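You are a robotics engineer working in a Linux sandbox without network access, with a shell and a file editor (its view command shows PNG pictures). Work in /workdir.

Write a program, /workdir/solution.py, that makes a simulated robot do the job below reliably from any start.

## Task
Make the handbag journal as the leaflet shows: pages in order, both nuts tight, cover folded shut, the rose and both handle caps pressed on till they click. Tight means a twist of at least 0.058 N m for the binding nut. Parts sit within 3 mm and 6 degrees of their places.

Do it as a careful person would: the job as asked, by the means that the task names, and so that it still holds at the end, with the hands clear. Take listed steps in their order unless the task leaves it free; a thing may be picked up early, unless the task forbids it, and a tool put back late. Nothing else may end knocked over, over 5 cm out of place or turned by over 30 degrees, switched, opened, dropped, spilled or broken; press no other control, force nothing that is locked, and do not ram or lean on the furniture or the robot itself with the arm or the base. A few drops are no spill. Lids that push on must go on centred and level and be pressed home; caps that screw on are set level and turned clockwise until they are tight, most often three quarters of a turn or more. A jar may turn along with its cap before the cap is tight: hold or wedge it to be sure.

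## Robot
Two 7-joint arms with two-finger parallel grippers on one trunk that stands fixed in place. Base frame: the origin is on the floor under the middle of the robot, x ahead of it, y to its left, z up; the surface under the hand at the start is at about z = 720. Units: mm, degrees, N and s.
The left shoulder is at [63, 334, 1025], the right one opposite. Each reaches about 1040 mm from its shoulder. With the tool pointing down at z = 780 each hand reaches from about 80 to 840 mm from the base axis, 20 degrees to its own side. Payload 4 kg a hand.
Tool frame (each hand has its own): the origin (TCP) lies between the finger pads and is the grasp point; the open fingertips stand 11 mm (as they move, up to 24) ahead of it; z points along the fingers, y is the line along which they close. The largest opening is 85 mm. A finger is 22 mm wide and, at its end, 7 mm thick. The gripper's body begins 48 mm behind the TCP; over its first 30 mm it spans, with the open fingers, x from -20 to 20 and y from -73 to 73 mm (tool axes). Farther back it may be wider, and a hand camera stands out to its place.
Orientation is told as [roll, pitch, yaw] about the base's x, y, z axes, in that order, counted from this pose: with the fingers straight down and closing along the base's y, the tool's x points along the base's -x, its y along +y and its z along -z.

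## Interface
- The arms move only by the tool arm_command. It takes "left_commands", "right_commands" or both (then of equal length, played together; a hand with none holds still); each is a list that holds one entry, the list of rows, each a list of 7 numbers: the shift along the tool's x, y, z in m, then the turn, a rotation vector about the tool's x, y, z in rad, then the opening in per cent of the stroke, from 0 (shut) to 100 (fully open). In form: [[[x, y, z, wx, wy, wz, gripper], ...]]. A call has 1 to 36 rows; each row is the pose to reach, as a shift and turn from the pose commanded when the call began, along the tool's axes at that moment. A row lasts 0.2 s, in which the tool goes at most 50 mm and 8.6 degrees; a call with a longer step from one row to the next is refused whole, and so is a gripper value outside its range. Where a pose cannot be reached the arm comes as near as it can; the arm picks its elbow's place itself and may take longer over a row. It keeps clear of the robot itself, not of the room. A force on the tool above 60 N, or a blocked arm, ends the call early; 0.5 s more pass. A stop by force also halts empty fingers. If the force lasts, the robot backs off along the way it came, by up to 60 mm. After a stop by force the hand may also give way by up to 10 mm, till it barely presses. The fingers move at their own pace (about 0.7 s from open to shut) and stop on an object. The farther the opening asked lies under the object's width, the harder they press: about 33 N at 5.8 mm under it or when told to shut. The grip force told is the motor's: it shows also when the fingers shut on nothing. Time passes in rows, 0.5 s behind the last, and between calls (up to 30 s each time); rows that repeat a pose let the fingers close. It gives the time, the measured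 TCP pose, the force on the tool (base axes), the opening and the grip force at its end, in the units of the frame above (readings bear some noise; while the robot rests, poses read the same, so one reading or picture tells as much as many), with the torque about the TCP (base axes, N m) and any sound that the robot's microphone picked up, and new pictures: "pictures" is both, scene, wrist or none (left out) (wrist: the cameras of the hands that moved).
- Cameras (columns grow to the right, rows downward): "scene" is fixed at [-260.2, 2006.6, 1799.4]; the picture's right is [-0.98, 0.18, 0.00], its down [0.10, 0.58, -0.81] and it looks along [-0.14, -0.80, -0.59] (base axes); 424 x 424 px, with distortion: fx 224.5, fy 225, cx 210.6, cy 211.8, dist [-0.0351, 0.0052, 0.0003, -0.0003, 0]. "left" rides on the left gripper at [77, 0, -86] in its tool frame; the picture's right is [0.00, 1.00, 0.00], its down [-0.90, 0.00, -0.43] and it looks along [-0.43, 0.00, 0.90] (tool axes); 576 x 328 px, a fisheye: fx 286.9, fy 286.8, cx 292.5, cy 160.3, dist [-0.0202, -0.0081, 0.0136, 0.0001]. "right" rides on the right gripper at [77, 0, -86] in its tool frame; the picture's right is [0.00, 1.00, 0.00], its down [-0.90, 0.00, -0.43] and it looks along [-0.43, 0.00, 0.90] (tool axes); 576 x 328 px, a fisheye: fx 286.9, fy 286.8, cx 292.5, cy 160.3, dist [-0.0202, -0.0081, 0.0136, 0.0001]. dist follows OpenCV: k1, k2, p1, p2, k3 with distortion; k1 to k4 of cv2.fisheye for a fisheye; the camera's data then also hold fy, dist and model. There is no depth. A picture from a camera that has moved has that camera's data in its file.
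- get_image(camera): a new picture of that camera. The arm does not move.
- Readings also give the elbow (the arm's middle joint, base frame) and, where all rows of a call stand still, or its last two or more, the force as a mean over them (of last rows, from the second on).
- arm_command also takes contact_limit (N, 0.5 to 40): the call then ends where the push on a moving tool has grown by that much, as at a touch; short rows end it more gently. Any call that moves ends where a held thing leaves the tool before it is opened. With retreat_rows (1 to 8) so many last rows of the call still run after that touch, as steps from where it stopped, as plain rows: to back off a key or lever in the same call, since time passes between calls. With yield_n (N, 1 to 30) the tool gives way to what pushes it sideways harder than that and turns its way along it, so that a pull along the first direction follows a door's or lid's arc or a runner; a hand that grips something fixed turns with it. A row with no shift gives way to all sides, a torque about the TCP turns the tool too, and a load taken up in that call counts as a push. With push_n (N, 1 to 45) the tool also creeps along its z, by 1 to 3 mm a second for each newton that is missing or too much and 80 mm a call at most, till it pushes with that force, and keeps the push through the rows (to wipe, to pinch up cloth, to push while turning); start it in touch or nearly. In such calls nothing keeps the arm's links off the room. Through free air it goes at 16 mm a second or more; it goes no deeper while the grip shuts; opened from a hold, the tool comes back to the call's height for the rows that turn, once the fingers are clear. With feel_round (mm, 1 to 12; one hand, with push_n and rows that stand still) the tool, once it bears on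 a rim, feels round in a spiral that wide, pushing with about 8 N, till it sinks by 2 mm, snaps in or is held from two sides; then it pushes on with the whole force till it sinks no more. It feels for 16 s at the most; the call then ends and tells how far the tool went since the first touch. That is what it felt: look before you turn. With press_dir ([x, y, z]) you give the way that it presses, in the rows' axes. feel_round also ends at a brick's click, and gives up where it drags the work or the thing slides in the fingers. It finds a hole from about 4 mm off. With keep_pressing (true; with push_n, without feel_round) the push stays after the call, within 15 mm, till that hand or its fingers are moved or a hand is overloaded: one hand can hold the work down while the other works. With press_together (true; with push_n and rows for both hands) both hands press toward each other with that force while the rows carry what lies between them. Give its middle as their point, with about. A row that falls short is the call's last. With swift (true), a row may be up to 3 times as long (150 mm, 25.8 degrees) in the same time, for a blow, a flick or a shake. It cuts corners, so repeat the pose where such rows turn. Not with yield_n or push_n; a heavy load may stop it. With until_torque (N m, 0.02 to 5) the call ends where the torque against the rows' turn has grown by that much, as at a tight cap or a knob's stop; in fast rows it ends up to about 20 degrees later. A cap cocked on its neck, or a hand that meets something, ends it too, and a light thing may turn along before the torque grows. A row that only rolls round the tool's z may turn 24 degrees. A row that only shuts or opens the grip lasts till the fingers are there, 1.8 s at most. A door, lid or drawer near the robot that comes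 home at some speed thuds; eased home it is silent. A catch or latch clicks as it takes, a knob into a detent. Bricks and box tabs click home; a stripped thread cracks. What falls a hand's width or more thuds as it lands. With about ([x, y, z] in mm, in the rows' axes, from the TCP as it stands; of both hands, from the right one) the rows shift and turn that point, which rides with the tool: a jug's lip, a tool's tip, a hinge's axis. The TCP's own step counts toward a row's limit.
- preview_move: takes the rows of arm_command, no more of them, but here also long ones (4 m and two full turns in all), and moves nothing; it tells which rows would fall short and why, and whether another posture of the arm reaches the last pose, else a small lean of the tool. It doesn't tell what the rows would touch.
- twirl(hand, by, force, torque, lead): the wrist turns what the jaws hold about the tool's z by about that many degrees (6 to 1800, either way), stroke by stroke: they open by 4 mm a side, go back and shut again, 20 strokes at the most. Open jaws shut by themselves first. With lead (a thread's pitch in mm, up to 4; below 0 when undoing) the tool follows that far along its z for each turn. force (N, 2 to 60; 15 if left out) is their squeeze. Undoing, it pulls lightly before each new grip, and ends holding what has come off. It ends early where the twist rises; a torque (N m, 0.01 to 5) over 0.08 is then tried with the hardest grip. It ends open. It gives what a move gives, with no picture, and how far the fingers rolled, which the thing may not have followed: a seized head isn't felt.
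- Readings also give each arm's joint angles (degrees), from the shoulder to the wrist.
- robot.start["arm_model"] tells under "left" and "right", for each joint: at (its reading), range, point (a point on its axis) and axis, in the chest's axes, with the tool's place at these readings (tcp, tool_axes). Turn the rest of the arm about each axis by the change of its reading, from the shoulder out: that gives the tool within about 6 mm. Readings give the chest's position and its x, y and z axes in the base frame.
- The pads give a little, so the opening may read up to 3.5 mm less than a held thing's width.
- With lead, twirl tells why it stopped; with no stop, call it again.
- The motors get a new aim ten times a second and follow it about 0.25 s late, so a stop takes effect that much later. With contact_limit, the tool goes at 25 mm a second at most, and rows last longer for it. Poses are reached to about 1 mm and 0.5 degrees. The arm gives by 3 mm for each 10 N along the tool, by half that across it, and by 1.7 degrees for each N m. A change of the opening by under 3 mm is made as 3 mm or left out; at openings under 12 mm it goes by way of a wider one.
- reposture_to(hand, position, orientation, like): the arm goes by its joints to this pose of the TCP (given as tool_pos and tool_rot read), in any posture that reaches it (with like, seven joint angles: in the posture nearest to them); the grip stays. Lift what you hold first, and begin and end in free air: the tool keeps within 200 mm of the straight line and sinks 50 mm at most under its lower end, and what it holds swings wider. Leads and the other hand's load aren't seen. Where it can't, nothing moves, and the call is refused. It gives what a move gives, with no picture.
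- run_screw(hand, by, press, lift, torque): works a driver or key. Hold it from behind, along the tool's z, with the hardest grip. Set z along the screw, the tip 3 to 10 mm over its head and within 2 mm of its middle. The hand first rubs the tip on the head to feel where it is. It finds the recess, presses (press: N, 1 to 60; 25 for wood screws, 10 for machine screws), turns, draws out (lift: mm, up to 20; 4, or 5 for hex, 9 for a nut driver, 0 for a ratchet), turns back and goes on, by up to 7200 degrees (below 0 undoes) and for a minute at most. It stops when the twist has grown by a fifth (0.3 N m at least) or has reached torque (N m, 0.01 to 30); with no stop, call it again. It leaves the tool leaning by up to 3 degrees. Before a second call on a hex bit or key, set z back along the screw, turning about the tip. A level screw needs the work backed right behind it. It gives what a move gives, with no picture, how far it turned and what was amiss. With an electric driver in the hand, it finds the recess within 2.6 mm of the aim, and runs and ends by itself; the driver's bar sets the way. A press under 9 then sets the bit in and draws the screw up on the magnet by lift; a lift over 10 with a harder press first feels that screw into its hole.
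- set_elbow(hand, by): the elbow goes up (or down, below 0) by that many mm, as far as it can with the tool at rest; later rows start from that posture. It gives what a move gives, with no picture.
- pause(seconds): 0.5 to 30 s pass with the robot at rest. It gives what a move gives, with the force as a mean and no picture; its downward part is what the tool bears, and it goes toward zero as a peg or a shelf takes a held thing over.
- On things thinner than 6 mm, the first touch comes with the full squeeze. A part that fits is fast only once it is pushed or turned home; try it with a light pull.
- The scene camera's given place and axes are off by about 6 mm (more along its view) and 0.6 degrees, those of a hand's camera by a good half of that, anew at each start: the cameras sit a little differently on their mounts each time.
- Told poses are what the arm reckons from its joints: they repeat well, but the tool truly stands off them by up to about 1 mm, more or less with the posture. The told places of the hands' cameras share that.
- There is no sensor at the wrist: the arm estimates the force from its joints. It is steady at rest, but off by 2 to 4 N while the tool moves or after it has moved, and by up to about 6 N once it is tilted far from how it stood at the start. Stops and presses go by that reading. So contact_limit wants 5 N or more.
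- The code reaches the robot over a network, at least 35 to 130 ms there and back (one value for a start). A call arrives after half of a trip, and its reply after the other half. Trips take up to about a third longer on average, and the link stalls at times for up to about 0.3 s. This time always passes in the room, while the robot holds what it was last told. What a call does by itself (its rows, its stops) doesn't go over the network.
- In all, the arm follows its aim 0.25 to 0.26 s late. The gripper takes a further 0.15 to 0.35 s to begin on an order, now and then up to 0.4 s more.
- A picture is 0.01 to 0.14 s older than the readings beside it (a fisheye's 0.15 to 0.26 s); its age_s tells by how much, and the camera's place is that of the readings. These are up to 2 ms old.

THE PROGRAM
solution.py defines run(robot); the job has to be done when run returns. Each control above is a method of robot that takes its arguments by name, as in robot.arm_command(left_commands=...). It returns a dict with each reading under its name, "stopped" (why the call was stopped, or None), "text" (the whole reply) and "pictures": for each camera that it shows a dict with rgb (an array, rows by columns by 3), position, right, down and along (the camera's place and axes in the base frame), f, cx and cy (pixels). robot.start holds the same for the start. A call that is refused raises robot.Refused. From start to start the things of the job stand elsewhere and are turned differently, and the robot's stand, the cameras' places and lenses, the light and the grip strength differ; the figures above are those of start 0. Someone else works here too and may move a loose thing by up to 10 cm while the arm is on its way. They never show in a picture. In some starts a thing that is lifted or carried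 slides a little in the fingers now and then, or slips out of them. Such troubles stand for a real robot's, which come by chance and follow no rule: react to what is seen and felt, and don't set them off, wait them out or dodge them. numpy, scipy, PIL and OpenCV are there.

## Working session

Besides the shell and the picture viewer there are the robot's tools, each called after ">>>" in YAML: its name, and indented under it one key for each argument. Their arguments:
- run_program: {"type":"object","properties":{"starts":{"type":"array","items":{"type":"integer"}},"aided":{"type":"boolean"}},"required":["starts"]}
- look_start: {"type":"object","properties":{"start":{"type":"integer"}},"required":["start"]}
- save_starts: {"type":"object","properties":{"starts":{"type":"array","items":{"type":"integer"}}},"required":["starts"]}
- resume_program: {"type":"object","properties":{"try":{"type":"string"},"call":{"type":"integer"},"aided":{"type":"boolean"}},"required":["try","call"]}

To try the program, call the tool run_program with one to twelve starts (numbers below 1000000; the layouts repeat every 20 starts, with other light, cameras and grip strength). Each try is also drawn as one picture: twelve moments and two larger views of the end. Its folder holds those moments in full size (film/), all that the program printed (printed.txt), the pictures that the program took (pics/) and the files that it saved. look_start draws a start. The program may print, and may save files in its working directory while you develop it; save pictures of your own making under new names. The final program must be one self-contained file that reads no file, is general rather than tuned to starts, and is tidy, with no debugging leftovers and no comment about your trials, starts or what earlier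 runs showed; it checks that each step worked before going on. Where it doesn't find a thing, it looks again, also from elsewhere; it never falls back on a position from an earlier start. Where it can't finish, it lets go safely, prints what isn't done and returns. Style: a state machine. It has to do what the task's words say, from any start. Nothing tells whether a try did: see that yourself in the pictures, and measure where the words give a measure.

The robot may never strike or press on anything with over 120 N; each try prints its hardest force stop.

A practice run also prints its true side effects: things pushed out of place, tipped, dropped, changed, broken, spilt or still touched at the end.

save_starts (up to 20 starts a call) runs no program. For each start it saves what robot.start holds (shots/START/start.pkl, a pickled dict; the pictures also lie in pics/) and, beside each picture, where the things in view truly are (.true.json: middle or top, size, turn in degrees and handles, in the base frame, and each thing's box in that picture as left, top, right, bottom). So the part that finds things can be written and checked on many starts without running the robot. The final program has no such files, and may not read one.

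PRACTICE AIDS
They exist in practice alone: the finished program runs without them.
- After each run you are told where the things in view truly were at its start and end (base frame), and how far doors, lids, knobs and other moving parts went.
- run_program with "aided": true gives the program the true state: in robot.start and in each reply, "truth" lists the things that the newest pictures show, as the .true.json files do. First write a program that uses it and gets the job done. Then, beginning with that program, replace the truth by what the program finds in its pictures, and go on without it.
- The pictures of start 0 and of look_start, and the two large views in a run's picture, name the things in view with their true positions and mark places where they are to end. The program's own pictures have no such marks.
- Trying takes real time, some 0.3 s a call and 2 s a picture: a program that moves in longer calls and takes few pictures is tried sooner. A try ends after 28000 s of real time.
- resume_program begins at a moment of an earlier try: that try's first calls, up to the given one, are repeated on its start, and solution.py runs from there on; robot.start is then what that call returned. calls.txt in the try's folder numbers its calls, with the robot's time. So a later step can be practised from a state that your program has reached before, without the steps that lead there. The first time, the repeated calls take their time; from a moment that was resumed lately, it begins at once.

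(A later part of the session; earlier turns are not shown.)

```bash
cd /workdir && wc -l src/*.py opt.py tr.py && cat opt.py tr.py mk.sh lg.sh
```

```text
  135 src/a_geom.py
   48 src/b_kit.py
  156 src/c_view.py
  135 src/d_cover.py
  169 src/e1_edges.py
  119 src/e2_parts.py
   78 src/e3_handle.py
  252 src/f_arm.py
  388 src/g_bench.py
  304 src/h_job.py
   13 opt.py
   84 tr.py
 1881 total

import os
START=int(os.getcwd().split('start')[-1].split('_')[0])
SKIP=("STACK_PAGES","TIGHTEN_NUTS","FOLD_FRONT","FOLD_FLAP")
if START not in (16,10): SKIP+=("SET_NUTS",)
_loose=Bench.loose
def loose(self,point,view=None):
    u,v,_=apply(inverse(self.block),point)
    return _loose(self,point,view) and not (abs(v-165)<58 and abs(u)<215)
Bench.loose=loose
if START in (6,18):
    _ph=Arm.press_home
    Arm.press_home=lambda self,forces: _ph(self,forces if forces[0]>15 else (5,))


import time, functools, pickle
T0=time.time()
np.set_printoptions(suppress=True,linewidth=200,precision=2)
def P(m): return None if m is None else (m[:3,3].round(1).tolist(),round(yaw_of(m),1),round(tilt_of(m),1))
def extra(r): return '|'.join(l for l in r['text'].split('\n') if l.strip() and not l.startswith(('left_','right_','time_s','chest','left joints','right joints','pictures','picture')))
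class Log:
    f=open('log.txt','w'); t=0; n=0; pics=[]
def log(*a):
    print(f'[{Log.n} {Log.t:.0f}s]',*a,file=Log.f,flush=True)
def S(x):
    if isinstance(x,np.ndarray): return P(x) if x.shape==(4,4) else x.round(2).tolist() if x.size<12 else '..'
    if isinstance(x,(tuple,list)): return [S(y) for y in x[:6]]
    if isinstance(x,(float,np.floating)): return round(float(x),2)
    if isinstance(x,View): return f'V{getattr(x,"n","")}'
    if isinstance(x,(Kind,Arm)): return x.name
    if callable(x): return 'f'
    return x
def traced(name,nargs=0,depth=[0]):
    fn=globals()[name]
    @functools.wraps(fn)
    def w(*a,**k):
        depth[0]+=1
        try: r=fn(*a,**k)
        finally: depth[0]-=1
        if depth[0]==0 or name=='fit_edges' and Log.top: log('  ',name,*S(a[:nargs]),'->',S(r))
        return r
    globals()[name]=w
Log.top=False
for n,k in (('spot_cover',1),('spot_block',1),('fit_cover',2),('calibrate',0),('fit_page',2),('spot_pages',1),('spot_handle',1),('fit_handle',2),('fit_bag',2),('fit_part',3),('height_on_post',2),('locate',2),('fit_held',3),('fit_edges',1)): traced(n,k)
def method(cls,name,after=None):
    fn=getattr(cls,name)
    def w(self,*a,**k):
        r=fn(self,*a,**k)
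        log('  ',getattr(self,'name',''),name,*S(a[:2]),'->',S(r),*(after(self,*a) if after else ()))
        return r
    setattr(cls,name,w)
def st(a,*_): return P(a.pose),'w',a.width,'F',a.reply[a.name+'_wrist_force'],'q',[int(q) for q in a.joints]
for n in('touch','push','pick','grip','roll'): method(Arm,n,st)
for n in('foot','corner'): method(Bench,n)
_nl=Bench.note_leads
def note_leads(self,view,kind):
    global locate
    keep=locate; locate=locate.__wrapped__
    _nl(self,view,kind); locate=keep
    log('   leads',kind.name,S(view),[(round(float(q),2),int(p[0,3]),int(p[1,3])) for q,p in self.leads[kind][:6]])
Bench.note_leads=note_leads
_view=Arm.view
def view(self):
    v=_view(self); v.n=Log.n; Log.pics.append((Log.n,self.name,self.correction.copy(),self.width,list(v.picture["position"]),self.pose)); return v
Arm.view=view
class Spy:
    def __init__(self,robot): self.robot=robot; self.start=robot.start; self.Refused=robot.Refused
    def __getattr__(self,name):
        def call(**k):
            try: r=getattr(self.robot,name)(**k)
            except self.robot.Refused as e: log('REFUSED',name,e); raise
            Log.n+=1; Log.t=r.get('time_s',Log.t); e=extra(r)
            if e and 'changed by as much as was asked' not in e or 'sound' in e: log('   !',name,e[:330])
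            return r
        return call
def snapshot(job):
    d={k:v for k,v in job.__dict__.items() if k not in('robot','left','right','leads','first_views')}
    d['leads']={k.name:v for k,v in job.leads.items()}
    for a in(job.left,job.right): d[a.name]={k:v for k,v in a.__dict__.items() if k not in('robot','reply')}
    return pickle.dumps(d)
STOP=None; SKIP=(); SNAPS={}
for s in list(State)[:-1]:
    def wrapstate(s,fn):
        def w(self):
            if STOP and list(State).index(s)>=list(State).index(State[STOP]): return State.DONE
            if s.name in SKIP: return list(State)[list(State).index(s)+1]
            print(f'{s.name[:9]}@{Log.n}',end=' '); log('==',s.name,'real',int(time.time()-T0))
            SNAPS[Log.n]=(s.name,snapshot(self)); pickle.dump({'snaps':SNAPS,'pics':Log.pics},open('snaps.pkl','wb'))
            try: return fn(self)
            except Exception as e: log('XX',type(e).__name__,e); raise
        return w
    setattr(Job,s.name.lower(),wrapstate(s,getattr(Job,s.name.lower())))
_run=run
def run(robot):
    try: _run(Spy(robot))
    finally:
        pickle.dump({'snaps':SNAPS,'pics':Log.pics},open('snaps.pkl','wb')); print('end',Log.n,Log.t,'real',int(time.time()-T0))
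#!/bin/bash
cat "$@" > solution.py
#!/bin/bash
# lg.sh run from to
awk -v a=$2 -v b=$3 '{n=substr($1,2)+0} n>=a && n<=b' runs/$1/log.txt | grep -v " pick \| foot " | sed -e 's/ q \[.*//' -e 's/-> None (/(/' -e 's/\], /] /g' -e 's/, /,/g' -e 's/  */ /g' | cut -c1-${4:-200}
```

```bash
cd /workdir && cat src/a_geom.py src/b_kit.py src/c_view.py
```

```text
"""Assembles the handbag journal with two arms and their hand cameras.

Units are mm, degrees and N. A pose is a 4 x 4 matrix in the base frame.
"""
from collections import Counter
from enum import Enum

import cv2
import numpy as np
from scipy import ndimage
from scipy.optimize import least_squares, linear_sum_assignment
from scipy.spatial.transform import Rotation

# ---------------------------------------------------------------- geometry

UP = np.array([0.0, 0.0, 1.0])
TOOL_DOWN = np.diag([-1.0, 1.0, -1.0])


def vec(*values):
    return np.array(values, float)


def norm(v):
    return float(np.linalg.norm(v))


def unit(v):
    return np.asarray(v, float) / (np.linalg.norm(v, axis=-1, keepdims=True) + 1e-12)


def wrap(angle, period=360.0):
    return (angle + period / 2) % period - period / 2


def turn(rotvec):
    return Rotation.from_rotvec(rotvec, degrees=True).as_matrix()


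def rotvec_of(matrix):
    return Rotation.from_matrix(matrix[:3, :3]).as_rotvec(degrees=True)


def heading(v):
    return float(np.degrees(np.arctan2(v[1], v[0])))


def toward(angle):
    return vec(np.cos(np.radians(angle)), np.sin(np.radians(angle)), 0)


def pose(position, rotation=np.eye(3)):
    matrix = np.eye(4)
    matrix[:3, :3], matrix[:3, 3] = rotation, position
    return matrix


def flat(position, yaw=0.0):
    return pose(position, turn(UP * yaw))


def inverse(matrix):
    return np.linalg.inv(matrix)


def apply(matrix, points):
    return np.asarray(points, float) @ matrix[:3, :3].T + matrix[:3, 3]


def moved(matrix, shift):
    return pose(matrix[:3, 3] + shift, matrix[:3, :3])


def raised(matrix, by):
    return moved(matrix, UP * by)


def at_height(matrix, z):
    return raised(matrix, z - matrix[2, 3])


def yaw_of(matrix):
    return heading(matrix[:3, 0])


def tilt_of(matrix):
    return float(np.degrees(np.arccos(np.clip(matrix[2, 2], -1, 1))))


def levelled(matrix):
    return flat(matrix[:3, 3], yaw_of(matrix))


def gap(a, b):
    """Distance and angle between two poses."""
    return norm(a[:3, 3] - b[:3, 3]), norm(rotvec_of(inverse(a) @ b))


def swing(a, b):
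    """Rotation vector of the shortest turn from direction a to direction b."""
    axis = np.cross(a, b)
    return unit(axis) * np.degrees(np.arctan2(norm(axis), np.dot(a, b)))


def tool(yaw, lean=(0, 0, 0)):
    """Tool orientation: pointing down, turned by yaw, then leant by a rotation vector."""
    return turn(lean) @ turn(UP * yaw) @ TOOL_DOWN


def yaw_and_lean(matrix):
    lean = swing(-UP, matrix[:3, 2])
    return yaw_of(turn(-lean) @ matrix[:3, :3] @ TOOL_DOWN), lean


def plane_grid(x0, x1, y0, y1, step, z=0.0):
    x, y = np.meshgrid(np.arange(x0, x1 + step / 2, step), np.arange(y0, y1 + step / 2, step),
                       indexing="ij")
    return np.stack([x, y, np.full(x.shape, float(z))], -1)


def inside(polygon, points):
    """Which points lie within a polygon in the x-y plane."""
    x, y = points[..., 0], points[..., 1]
    result = np.zeros(x.shape, bool)
    for (ax, ay), (bx, by) in zip(polygon, np.roll(polygon, 1, 0)):
        if ay != by:
            result ^= ((ay > y) != (by > y)) & (x < ax + (y - ay) * (bx - ax) / (by - ay))
    return result


def finger_reach(width):
    """How far the fingertips stand ahead of the TCP; the fingers swing as they close."""
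    return 24.3 - 57.15 * (1 - np.sqrt(1 - (width / 114.3 - 0.094) ** 2))


# ---------------------------------------------------------------- the kit

TABLE_Z = 720.0
BOARD_Z = TABLE_Z + 6
BLOCK_Z = BOARD_Z + 8
BLOCK_SIZE = (231.0, 160.0)
CARD = 1.6

# The cover's frame: origin on top of the back panel's middle, x toward the front panel.
SPINE_HINGE, SPINE_WIDTH, FRONT_LENGTH = 51.0, 26.0, 98.0
STRIP_HINGE, STRIP_WIDTH, FLAP_LENGTH = -51.0, 28.0, 58.0
HALF_OUTLINE = [(175, 50.5), (77, 76.5), (51, 76.5), (-18, 59), (-23.5, 76.5), (-43.5, 76.5),
                (-46, 51), (-79, 50), (-130, 47), (-137, 39)]
COVER_OUTLINE = np.array(HALF_OUTLINE + [(x, -y) for x, y in HALF_OUTLINE[::-1]], float)
FRONT_EYELET, FLAP_EYELET = 149.6, -107.6
CLASP_POST, CLASP_HEIGHT = vec(-22, 0, 0), 35.5
BINDING_POSTS, BINDING_HEIGHT = (vec(39, 35, 0), vec(39, -35, 0)), 22.5
EAR_PINS, PIN_HEIGHT = (vec(-34, 68, 0), vec(-34, -68, 0)), 15.0
EYELETS = (vec(FRONT_EYELET, 0, 0), vec(FLAP_EYELET, 0, 0))
POST_POINTS = [post + UP * z for posts, height in (([CLASP_POST], CLASP_HEIGHT), (BINDING_POSTS, BINDING_HEIGHT),
                                                   (EAR_PINS, PIN_HEIGHT))
               for post in posts for z in np.linspace(0, height + 3, 4)]
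SEAT_ON_BLOCK = -17.0

# The print: a lattice of rings and daisies, laid out afresh on each panel (from x, to x, a ring).
PRINT_PITCH = 31.0
PRINT_PANELS = ((-137, -79, (-109.7, 11.15)), (-79, -51, (-51.0, 42.2)), (-51, 51, (-42.0, 46.9)),
                (51, 77, (77.0, 16.6)), (77, 175, (82.9, 47.6)))

# A page's frame: origin on top of its middle, x toward the holes.
PAGE_COLOURS = {"kraft": (215, 170, 112), "yellow": (229, 200, 90), "green": (128, 201, 154),
                "cream": (246, 242, 223), "pink": (251, 199, 212)}
PAGE_ORDER = ("kraft", "yellow", "green", "cream", "pink")
PAGE_WIDTH, PAGE_LENGTH, PAGE_THICK = 54.0, 112.0, 3.0
PAGE_HOLES, PAGE_HOLE_RADIUS = (vec(18, 35, 0), vec(18, -35, 0)), 3.1
PAGE_SEAT = 21.0
PAGE_Z = BLOCK_Z + PAGE_THICK

# The handle's frame: origin midway between its eyelets' centres, x away from its arc.
HANDLE_RADIUS, HANDLE_LEG, EYELET_THICK = 68.0, 30.0, 6.0
BEAD_RADIUS, BEAD_PITCH = 4.5, 9.2
HANDLE_APEX = vec(-HANDLE_RADIUS - HANDLE_LEG, 0, 0)
HANDLE_SEAT = flat((EAR_PINS[0][0], 0, EYELET_THICK / 2))

# Heights of a part's foot over the back panel.
NUT_LOOSE, NUT_TIGHT, ROSE_HOME, CAP_HOME = 19.0, 15.0, 27.0, 6.0
NUT_PITCH = 0.8

# ---------------------------------------------------------------- pictures

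CAMERA_MOUNT = pose((77, 0, -86), turn((0, -25.5, 0)) @ turn(UP * 90))


class View:
    """One picture of a hand camera, with its fisheye model and the hand's pose and opening.

    The correction is the mount's error: a shift and a turn in the camera's axes,
    and the focal length's error in per cent.
    """

    def __init__(self, picture, hand, width, correction):
        self.picture, self.hand, self.width = picture, hand, width
        self.rgb = np.asarray(picture["rgb"], np.float32)
        self.centre = vec(picture["cx"], picture["cy"])
        self.dist = np.asarray(picture["dist"], float)
        self.correct(correction)

    def correct(self, correction):
        self.frame = self.hand @ CAMERA_MOUNT @ pose(correction[:3], turn(correction[3:6]))
        self.position = self.frame[:3, 3]
        self.focal = vec(self.picture["f"], self.picture["fy"]) * (1 + correction[6] / 100)

    def _stretch(self, angle):
        return np.polyval([*self.dist[::-1], 1.0], angle * angle)

    def pixel(self, points):
        q = (np.asarray(points, float) - self.position) @ self.frame[:3, :3]
        radius = np.hypot(q[..., 0], q[..., 1]) + 1e-9
        angle = np.minimum(np.arctan2(radius, q[..., 2]), 1.5)
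        return q[..., :2] * (angle * self._stretch(angle) / radius)[..., None] * self.focal + self.centre

    def ray(self, pixels):
        m = (np.asarray(pixels, float) - self.centre) / self.focal
        radius = np.linalg.norm(m, axis=-1) + 1e-9
        angle = radius
        for _ in range(5):
            angle = radius / self._stretch(angle)
        q = np.concatenate([m * (np.sin(angle) / radius)[..., None], np.cos(angle)[..., None]], -1)
        return q @ self.frame[:3, :3].T

    def on_plane(self, pixels, point, normal=UP):
        rays = self.ray(pixels)
        return self.position + rays * (np.dot(point - self.position, normal) / (rays @ normal))[..., None]

    def free(self):
        """The pixels that neither the hand's own fingers nor the lens's rim cover."""
        if not hasattr(self, "_free"):
            rows, columns = self.rgb.shape[:2]
            mask = np.zeros((rows, columns), np.uint8)
            cv2.circle(mask, tuple(int(c) for c in self.centre), 305, 1, -1)
            mask[:2], mask[-8:], mask[:, :2], mask[:, -2:] = 0, 0, 0, 0
            half, tip = self.width / 2, finger_reach(self.width)
            for side in (1, -1):
                pad = [(x, side * y, z) for x in (-13, 13) for y, z in
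                       ((half - 1.5, tip + 2), (half + 10, tip + 2), (half + 20, tip - 20),
                        (half - 1.5, tip - 42))]
                link = [(x, side * y, z) for x in (-18, 18) for y, z in
                        ((half + 2, tip - 32), (half + 32, tip - 30), (72, -62), (8, -62))]
                for corners in (pad, link):
                    hull = cv2.convexHull(self.pixel(apply(self.hand, corners)).round().astype(np.int32))
                    cv2.fillConvexPoly(mask, hull, 0)
            self._free = mask
        return self._free

    def overhead(self, z, step, reach=1.1):
        """The level plane at a height as the picture shows it: its points, colours and what is in sight."""
        radius = step * round(reach * (self.position[2] - z) / step)
        grid = plane_grid(-radius, radius, -radius, radius, step, z) + self.position * [1, 1, 0]
        return (grid, *self.sample(grid))

    def read(self, pixels):
        """The colours at a 2-D array of pixels, and which of them show the room."""
        columns, rows = np.float32(pixels[..., 0]), np.float32(pixels[..., 1])
        colours = cv2.remap(self.rgb, columns, rows, cv2.INTER_CUBIC, borderMode=cv2.BORDER_REPLICATE)
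        return np.maximum(colours, 0), cv2.remap(self.free(), columns, rows, cv2.INTER_NEAREST) > 0

    def sample(self, points):
        return self.read(self.pixel(points))


def blur(image, sigma):
    return cv2.GaussianBlur(np.asarray(image, np.float32), (0, 0), sigma)


def redness(colours):
    return (colours[..., 0] - colours[..., 1]) / (colours.sum(-1) + 60)


def warmth(colours):
    return (colours[..., 0] - colours[..., 2]) / (colours.sum(-1) + 60)


def detail(image, seen, fine, broad):
    """An image less its surroundings, of which only the parts in sight count."""
    weight = seen.astype(np.float32)
    return (blur(image, fine) - blur(image * weight, broad) / (blur(weight, broad) + 1e-3)) * weight


def correlate(image, template):
    return cv2.filter2D(np.float32(image), -1, np.float32(template), borderType=cv2.BORDER_CONSTANT)


def best_match(image, grid, template, turns, excused=None):
    """The pose on an image's grid at which a square template matches best, and its score."""
    size, best = template.shape[0], (None, -np.inf)
    for angle in turns:
        turned = cv2.warpAffine(template, cv2.getRotationMatrix2D((size // 2, size // 2), angle, 1),
                                (size, size))
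        score = correlate(image, turned)
        if excused is not None:
            score /= 1 - correlate(excused, abs(turned))
        if score.max() > best[1]:
            best = flat(grid[np.unravel_index(score.argmax(), score.shape)], angle), float(score.max())
    return best


def peaks(score, spacing, least):
    """The cells at which a map has its local maxima, the highest first."""
    cells = np.argwhere((score == ndimage.maximum_filter(score, 2 * spacing + 1)) & (score > least))
    return sorted(map(tuple, cells), key=lambda cell: -score[cell])


def vertex(before, peak, after):
    """Offset of a parabola's peak from the middle of three samples."""
    return np.clip(0.5 * (before - after) / (before + after - 2 * peak - 1e-9), -0.6, 0.6)


def mark_errors(marks, placed):
    """By how many pixels marks (view, places on a thing, pixels) miss with the thing at a pose."""
    return np.concatenate([(view.pixel(apply(placed, places)) - pixels).ravel() for view, places, pixels in marks])


def adjust(start, errors, sigma):
    """The pose near start that makes errors(pose) least; sigma (shift, turn) holds it near."""
    sigma = np.asarray(sigma, float)
    free = sigma > 0

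    def candidate(x):
        step = np.zeros(6)
        step[free] = x
        return pose(start[:3, 3] + step[:3], turn(step[3:]) @ start[:3, :3])

    def residuals(x):
        e = errors(candidate(x)) / 0.5
        return np.concatenate([e / (1 + e * e / 4) ** 0.25, x / sigma[free]])

    return candidate(least_squares(residuals, np.zeros(free.sum()), method="lm", max_nfev=120).x)


ON_LEVEL = (30, 30, 0, 0, 0, 30)
NEAR_LEVEL = (30, 30, 5, 0.3, 0.3, 30)
ANY_WAY = (30, 30, 10, 8, 8, 30)
```

```bash
cd /workdir && cat src/d_cover.py src/e1_edges.py
```

```text
# ---------------------------------------------------------------- finding the cover

def cover_print(points):
    """How red the cover's inside is at points of its frame."""
    x, y = points[..., 0], points[..., 1]
    result = np.full(x.shape, -0.3, np.float32)
    for x0, x1, (ring_x, ring_y) in PRINT_PANELS:
        i, j = np.round((x - ring_x) / PRINT_PITCH), np.round((y - ring_y) / PRINT_PITCH)
        offset = (x - ring_x - i * PRINT_PITCH) + 1j * (y - ring_y - j * PRINT_PITCH)
        radius, angle = abs(offset), np.angle(offset, deg=True)

        def dots(count, distance, size, phase=0.0):
            return abs(radius * np.exp(1j * np.radians(wrap(angle - phase, 360 / count))) - distance) < size

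        ring = (radius < 3.8) | dots(16, 13.3, 1.7)
        daisy = (radius < 6) | dots(8, 7, 2.4) | dots(8, 11.3, 1.6, 22.5)
        result[(x >= x0) & (x < x1) & np.where((i + j) % 2 == 0, ring, daisy)] = 0.7
    for eyelet in (FRONT_EYELET, FLAP_EYELET):
        result[np.hypot(x - eyelet, y) < 8.2] = 0.15
    return result


PRINT_STEP = 0.5
PRINT_GRID = plane_grid(-160, 198, -100, 100, PRINT_STEP)
PRINT = blur(cover_print(PRINT_GRID), 1.4)
PRINT_AREA = ndimage.binary_erosion(inside(COVER_OUTLINE, PRINT_GRID), iterations=2)


def pattern(red, seen):
    """The print's pattern in an image of 2 mm cells, evened out for light and shade."""
    marks = detail(red, seen, 0.6, 5)
    return marks / np.sqrt(blur(marks ** 2, 10) + 0.008 ** 2)


def spot_cover(view):
    """The cover's rough pose anywhere in a picture, and how well it matches."""
    cells = plane_grid(-190, 190, -190, 190, PRINT_STEP)
    area = inside(COVER_OUTLINE, cells[::4, ::4])
    template = pattern(blur(cover_print(cells), 3)[::4, ::4], area) / np.float32(area.sum())
    grid, colours, seen = view.overhead(BLOCK_Z, 2.0)
    return best_match(pattern(redness(colours), seen), grid, template, np.arange(0, 360, 2.0))


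def under_cover(cover, points, margin=3.0):
    outline = np.c_[COVER_OUTLINE + margin * np.sign(COVER_OUTLINE), np.zeros(len(COVER_OUTLINE))]
    return inside(apply(cover, outline)[:, :2], points)


def spot_block(view, cover):
    """The pose of the pressing block's top, x along it, from the wooden rim that shows beside the cover."""
    outside = (abs(plane_grid(-150, 150, -150, 150, 1.5)[..., :2]) - np.array(BLOCK_SIZE) / 2).max(-1)
    rim = np.float32(-outside * np.exp(-outside ** 2 / 12))
    grid, colours, seen = view.overhead(BLOCK_Z, 1.5)
    hidden = under_cover(cover, grid)
    wood = np.clip(detail(warmth(colours), seen & ~hidden, 0.5, 5) / 0.05, -1, 1)
    return best_match(wood, grid, rim / abs(rim).sum(), np.arange(78, 102.1, 0.75), 0.85 * hidden)


def print_marks(view, cover, reach, span=(-137, 175)):
    """Patches of the print that a picture shows: their places on the cover and their pixels."""
    colours, seen = view.sample(apply(cover, PRINT_GRID))
    red = blur(redness(colours), 1.0)
    half, far = 20, int(reach / PRINT_STEP)
    places, found = [], []
    for i in range(70, red.shape[0] - 65, 24):
        for j in range(68, red.shape[1] - 65, 24):
            patch = np.s_[i - half:i + half + 1, j - half:j + half + 1]
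            place = PRINT_GRID[i, j]
            if not (span[0] <= place[0] <= span[1] and PRINT_AREA[patch].all() and seen[patch].all()):
                continue
            window = red[i - half - far:i + half + far + 1, j - half - far:j + half + far + 1]
            score = cv2.matchTemplate(window, PRINT[patch], cv2.TM_CCOEFF_NORMED)
            a, b = np.unravel_index(score.argmax(), score.shape)
            if score[a, b] > 0.72 and 0 < a < 2 * far and 0 < b < 2 * far:
                shift = vec(a + vertex(*score[a - 1:a + 2, b]) - far,
                            b + vertex(*score[a, b - 1:b + 2]) - far, 0)
                places.append(place)
                found.append(place + shift * PRINT_STEP)
    if not places:
        return np.zeros((0, 3)), np.zeros((0, 2))
    return np.array(places), view.pixel(apply(cover, found))


def fit_cover(views, cover, sigma=NEAR_LEVEL, reaches=(10, 2.5)):
    """The cover's pose from its print, or None where too little of it is found near the guess."""
    for reach in reaches:
        marks = [(view, *print_marks(view, cover, reach)) for view in views]
        if len(mark_errors(marks, cover)) < 24:
            return None
        cover = adjust(cover, lambda guess: mark_errors(marks, guess), sigma)
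    good = np.linalg.norm(mark_errors(marks, cover).reshape(-1, 2), axis=1) < 1.6
    return cover if good.sum() >= 12 and good.mean() > 0.5 else None


SEAM = vec(11, 0, 4)


def seam_column(view):
    """The pixel column of the dark seam between the shut fingers' pads."""
    points = apply(view.hand, SEAM + plane_grid(-10, 10, -11, 11, 0.1)[..., ::-1])
    light = ndimage.gaussian_filter1d(view.sample(points)[0].sum((0, 2)), 7)
    cell = 30 + np.argmax(np.minimum(light[:-60], light[60:]) - light[30:-30])
    return view.pixel(points[100, cell])[0]


def calibrate(views, shut, cover, correction):
    """The camera mount's error, from pictures of the cover at a known height and one of the shut fingers."""
    sigma = vec(4, 4, 5, 0.6, 0.6, 0.6, 0.3, 30, 30, 30, 0.2, 0.2)
    start, seam = cover, seam_column(shut)
    x = np.concatenate([correction, np.zeros(5)])

    def cover_at(x):
        return pose(start[:3, 3] + [x[7], x[8], 0], turn([x[10], x[11], x[9]]) @ start[:3, :3])

    for reach in (12, 2.5):
        marks = [(view, *print_marks(view, cover_at(x), reach, (-100, 130))) for view in views]

        def errors(x):
            for view in views:
                view.correct(x[:7])
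            return mark_errors(marks, cover_at(x))

        def residuals(x):
            e = errors(x) / 0.5
            shut.correct(x[:7])
            aside = shut.pixel(apply(shut.hand, SEAM))[0] - seam
            return np.concatenate([0.3 * e / (1 + e * e / 4) ** 0.25, x / sigma, [aside / 0.1]])

        if min(len(places) for _, places, _ in marks) < 10:
            return None
        x = least_squares(residuals, x, method="lm", max_nfev=400).x
        error = np.median(abs(errors(x)))
    return (x[:7], cover_at(x)) if error < 0.6 else None


# ---------------------------------------------------------------- outlines
# An outline is an array of points, each with its edge's direction, in a thing's own frame.
# A shape is a function that gives the outline as it is seen from an eye point in that frame.

def segment(a, b, step=3.0):
    points = np.linspace(a, b, max(2, int(norm(np.subtract(b, a)) / step)))
    return np.stack([points, np.tile(unit(np.subtract(b, a)), (len(points), 1))], 1)


def circle(centre, radius, count=20):
    return np.array([(centre + radius * toward(angle), toward(angle + 90))
                     for angle in np.arange(count) * 360 / count])


def rectangle(length, width, corner=5.0, step=3.0):
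    x, y = length / 2, width / 2
    return np.concatenate([segment((side * x, corner - y, 0), (side * x, y - corner, 0), step) for side in (1, -1)]
                          + [segment((corner - x, side * y, 0), (x - corner, side * y, 0), step) for side in (1, -1)])


def silhouette(points, eye, count):
    """The outline of the convex body that some points span."""
    local = (points - eye) @ turn(swing(UP, unit(points.mean(0) - eye + 1e-6)))
    image = np.float32(local[:, :2] / local[:, 2:] * 1000)
    hull = cv2.convexHull(image, returnPoints=False).ravel()
    hull = np.r_[hull, hull[0]]
    run = np.r_[0, np.cumsum(np.linalg.norm(np.diff(image[hull], axis=0), axis=1))]
    ends = [np.stack([np.interp((np.arange(count) + part) / count * run[-1], run, axis)
                      for axis in points[hull].T], 1) for part in (0.3, 0.7)]
    return np.stack([(ends[0] + ends[1]) / 2, unit(ends[1] - ends[0])], 1)


def turned_shape(profile, creases):
    """The shape of a round part from its profile (radius, height) and the creases on it.

    A crease is a circle's radius and height, then the elevations of the normals on its two sides.
    """
    body = np.concatenate([circle(UP * z, radius, 48)[:, 0] for radius, z in profile])
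    rings = np.concatenate([circle(UP * z, radius) for radius, z, *_ in creases])
    slopes = np.radians(np.repeat([crease[2:] for crease in creases], 20, axis=0))[..., None]
    normals = np.cross(rings[:, 1], UP)[:, None] * np.cos(slopes) + UP * np.sin(slopes)

    def shape(eye):
        return np.concatenate([silhouette(body, eye, 40), rings[(normals @ unit(eye) > 0.15).all(1)]])

    return shape


def outline_of(shape, placed, view):
    return shape(apply(inverse(placed), view.position))


def edge_marks(view, placed, outline, reach):
    """For the points of an outline, the nearest strong step of colour across it.

    Gives which points are in sight, which have such a step, its pixel and the pixel direction across it.
    """
    points = apply(placed, outline[:, 0])
    pixels = view.pixel(points)
    along = unit(view.pixel(points + 0.3 * outline[:, 1] @ placed[:3, :3].T) - pixels)
    across = along[:, ::-1] * [1, -1]
    reach = max(1.2, reach * view.focal[0] / norm(points.mean(0) - view.position))
    offsets = np.arange(-reach - 1.5, reach + 1.6, 0.3)
    colours, seen = view.read(pixels[:, None] + across[:, None] * offsets[:, None])
    step = np.linalg.norm(ndimage.gaussian_filter1d(colours, 2.0, axis=1, order=1), axis=2) / 0.3
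    crests = step * (step == ndimage.maximum_filter1d(step, 3, axis=1))
    best = np.argmax((crests * np.exp(-(offsets / reach) ** 2))[:, 4:-4], axis=1) + 4
    rows = np.arange(len(step))
    found = pixels + across * (offsets[best] + 0.3 * vertex(*(step[rows, best + k] for k in (-1, 0, 1))))[:, None]
    seen = seen[:, 3:-3].all(1)
    return seen, seen & (crests[rows, best] > 3), found, across


def fit_edges(views, placed, shape, sigma, reaches):
    """Fits a shape to the pictures; gives its pose and the share of its outline that meets an edge."""
    for reach in reaches:
        outlines = [outline_of(shape, placed, view) for view in views]
        marks = [edge_marks(view, placed, outline, reach) for view, outline in zip(views, outlines)]

        def errors(guess):
            return np.concatenate([((view.pixel(apply(guess, outline[:, 0])) - pixels) * across).sum(1)[valid]
                                   for view, outline, (_, valid, pixels, across) in zip(views, outlines, marks)])

        if len(errors(placed)) < 8:
            return placed, 0.0
        placed = adjust(placed, errors, sigma)
    return placed, float((abs(errors(placed)) < 1.0).sum() / sum(mark[0].sum() for mark in marks))


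def edge_scores(view, guess, shape, reach, step, turns=(0.0,)):
    """How well a shape meets edges at each level shift from a guess and each turn about the upright."""
    outline = outline_of(shape, guess, view)
    centre, height = guess[:3, 3], apply(guess, outline[:, 0]).mean(0)
    points, ahead = (view.on_plane(view.pixel(apply(guess, outline[:, 0] + k * outline[:, 1])), height) - centre
                     for k in (0, 0.3))
    across = np.degrees(np.arctan2(*(ahead - points).T[1::-1])) + 90
    far = int(reach / step)
    size = step * (np.ceil(np.linalg.norm(points[:, :2], axis=1).max() / step) + far + 1)
    colours, seen = view.sample(plane_grid(-size, size, -size, size, step) + [*centre[:2], height[2]])
    along_x, along_y = np.gradient(blur(colours, 0.8), axis=(0, 1))
    slopes = [np.linalg.norm(along_x * c + along_y * s, axis=2) for c, s, _ in map(toward, range(0, 180, 15))]
    edges = [np.where(seen, (slopes[k] - slopes[k - 6]) / (slopes[k] + slopes[k - 6] + 6), 0.1) for k in range(12)]
    scores = np.zeros((len(turns), 2 * far + 1, 2 * far + 1), np.float32)
    for score, angle in zip(scores, turns):
        cells = np.round((points @ turn(UP * angle).T + size) / step).astype(int) - far
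        for (i, j, _), k in zip(cells, np.round((across + angle) / 15).astype(int) % 12):
            score += edges[k][i:i + 2 * far + 1, j:j + 2 * far + 1]
    return scores / len(points)


def shifted(guess, scores, cell, step, turns=(0.0,)):
    """The pose that a cell of edge_scores stands for."""
    shift = (vec(cell[1], cell[2], 0) - vec(1, 1, 0) * (scores.shape[1] // 2)) * step
    return pose(guess[:3, 3] + shift, turn(UP * turns[cell[0]]) @ guess[:3, :3])


def locate(views, guess, shape, reach, step=0.5, turns=(0.0,)):
    """The pose near a guess at which a shape meets edges best, and its score."""
    scores = np.mean([edge_scores(view, guess, shape, reach, step, turns) for view in views], 0)
    return shifted(guess, scores, np.unravel_index(scores.argmax(), scores.shape), step, turns), float(scores.max())


# ---------------------------------------------------------------- finding the pages

PAGE_EDGE = rectangle(PAGE_WIDTH, PAGE_LENGTH)
PAGE_RINGS = np.concatenate([circle(hole, PAGE_HOLE_RADIUS) for hole in PAGE_HOLES])
PAGE_OUTLINE = np.concatenate([PAGE_EDGE, PAGE_RINGS])


def fit_page(view, page, sigma=ON_LEVEL, reach=6.0):
    """A page's pose near a guess, or None."""
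    page, _ = locate([view], page, lambda eye: PAGE_OUTLINE, reach, 0.5, np.arange(-reach, reach + 0.1, 0.75))
    page, met = fit_edges([view], page, lambda eye: PAGE_OUTLINE, sigma, (1.2, 0.8, 0.8))
    return page if met > 0.55 else None


def spot_pages(view):
    """What looks like a page anywhere in a picture: (quality, pose, colour of the binding strip) for each."""
    turns, centre = np.arange(0, 180, 3.0), flat((*view.position[:2], PAGE_Z))
    scores = edge_scores(view, centre, lambda eye: PAGE_EDGE, view.position[2] - PAGE_Z, 2.0, turns)
    pages = []
    for i, j in peaks(scores.max(0), 5, 0.3)[:25]:
        guess = shifted(centre, scores, (scores[:, i, j].argmax(), i, j), 2.0, turns)
        guess, met = fit_edges([view], guess, lambda eye: PAGE_EDGE, (30, 30, 8, 0, 0, 30), (2.5, 1.5, 1.0))
        ends = locate([view], guess, lambda eye: PAGE_EDGE[abs(PAGE_EDGE[:, 1, 0]) > 0.5], 1.0, 1.0)[1]
        for page in (guess, guess @ flat((0, 0, 0), 180)):
            holes = locate([view], page, lambda eye: PAGE_RINGS, 1.5)[1]
            colours, seen = view.sample(apply(page, plane_grid(13, 24, -26, 26, 1)))
            if min(holes, ends, met) > 0.42 and seen.all():
                pages.append((holes + ends + met, page, colours.mean((0, 1))))
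    return pages


def distinct(finds, spacing):
    """The best of (quality, pose, ...) finds that lie closer together than a spacing."""
    kept = []
    for find in sorted(finds, key=lambda find: -find[0]):
        if all(norm((find[1] - other[1])[:2, 3]) > spacing for other in kept):
            kept.append(find)
    return kept


def name_pages(finds, names):
    """Gives each name the page whose colour suits it."""
    chromas = np.array([colour / colour.sum() for _, _, colour in finds])
    wanted = np.array([np.divide(PAGE_COLOURS[name], sum(PAGE_COLOURS[name])) for name in names])
    rows, columns = linear_sum_assignment(((wanted[:, None] - chromas) ** 2).sum(2))
    return {names[row]: finds[column][1] for row, column in zip(rows, columns)}
```

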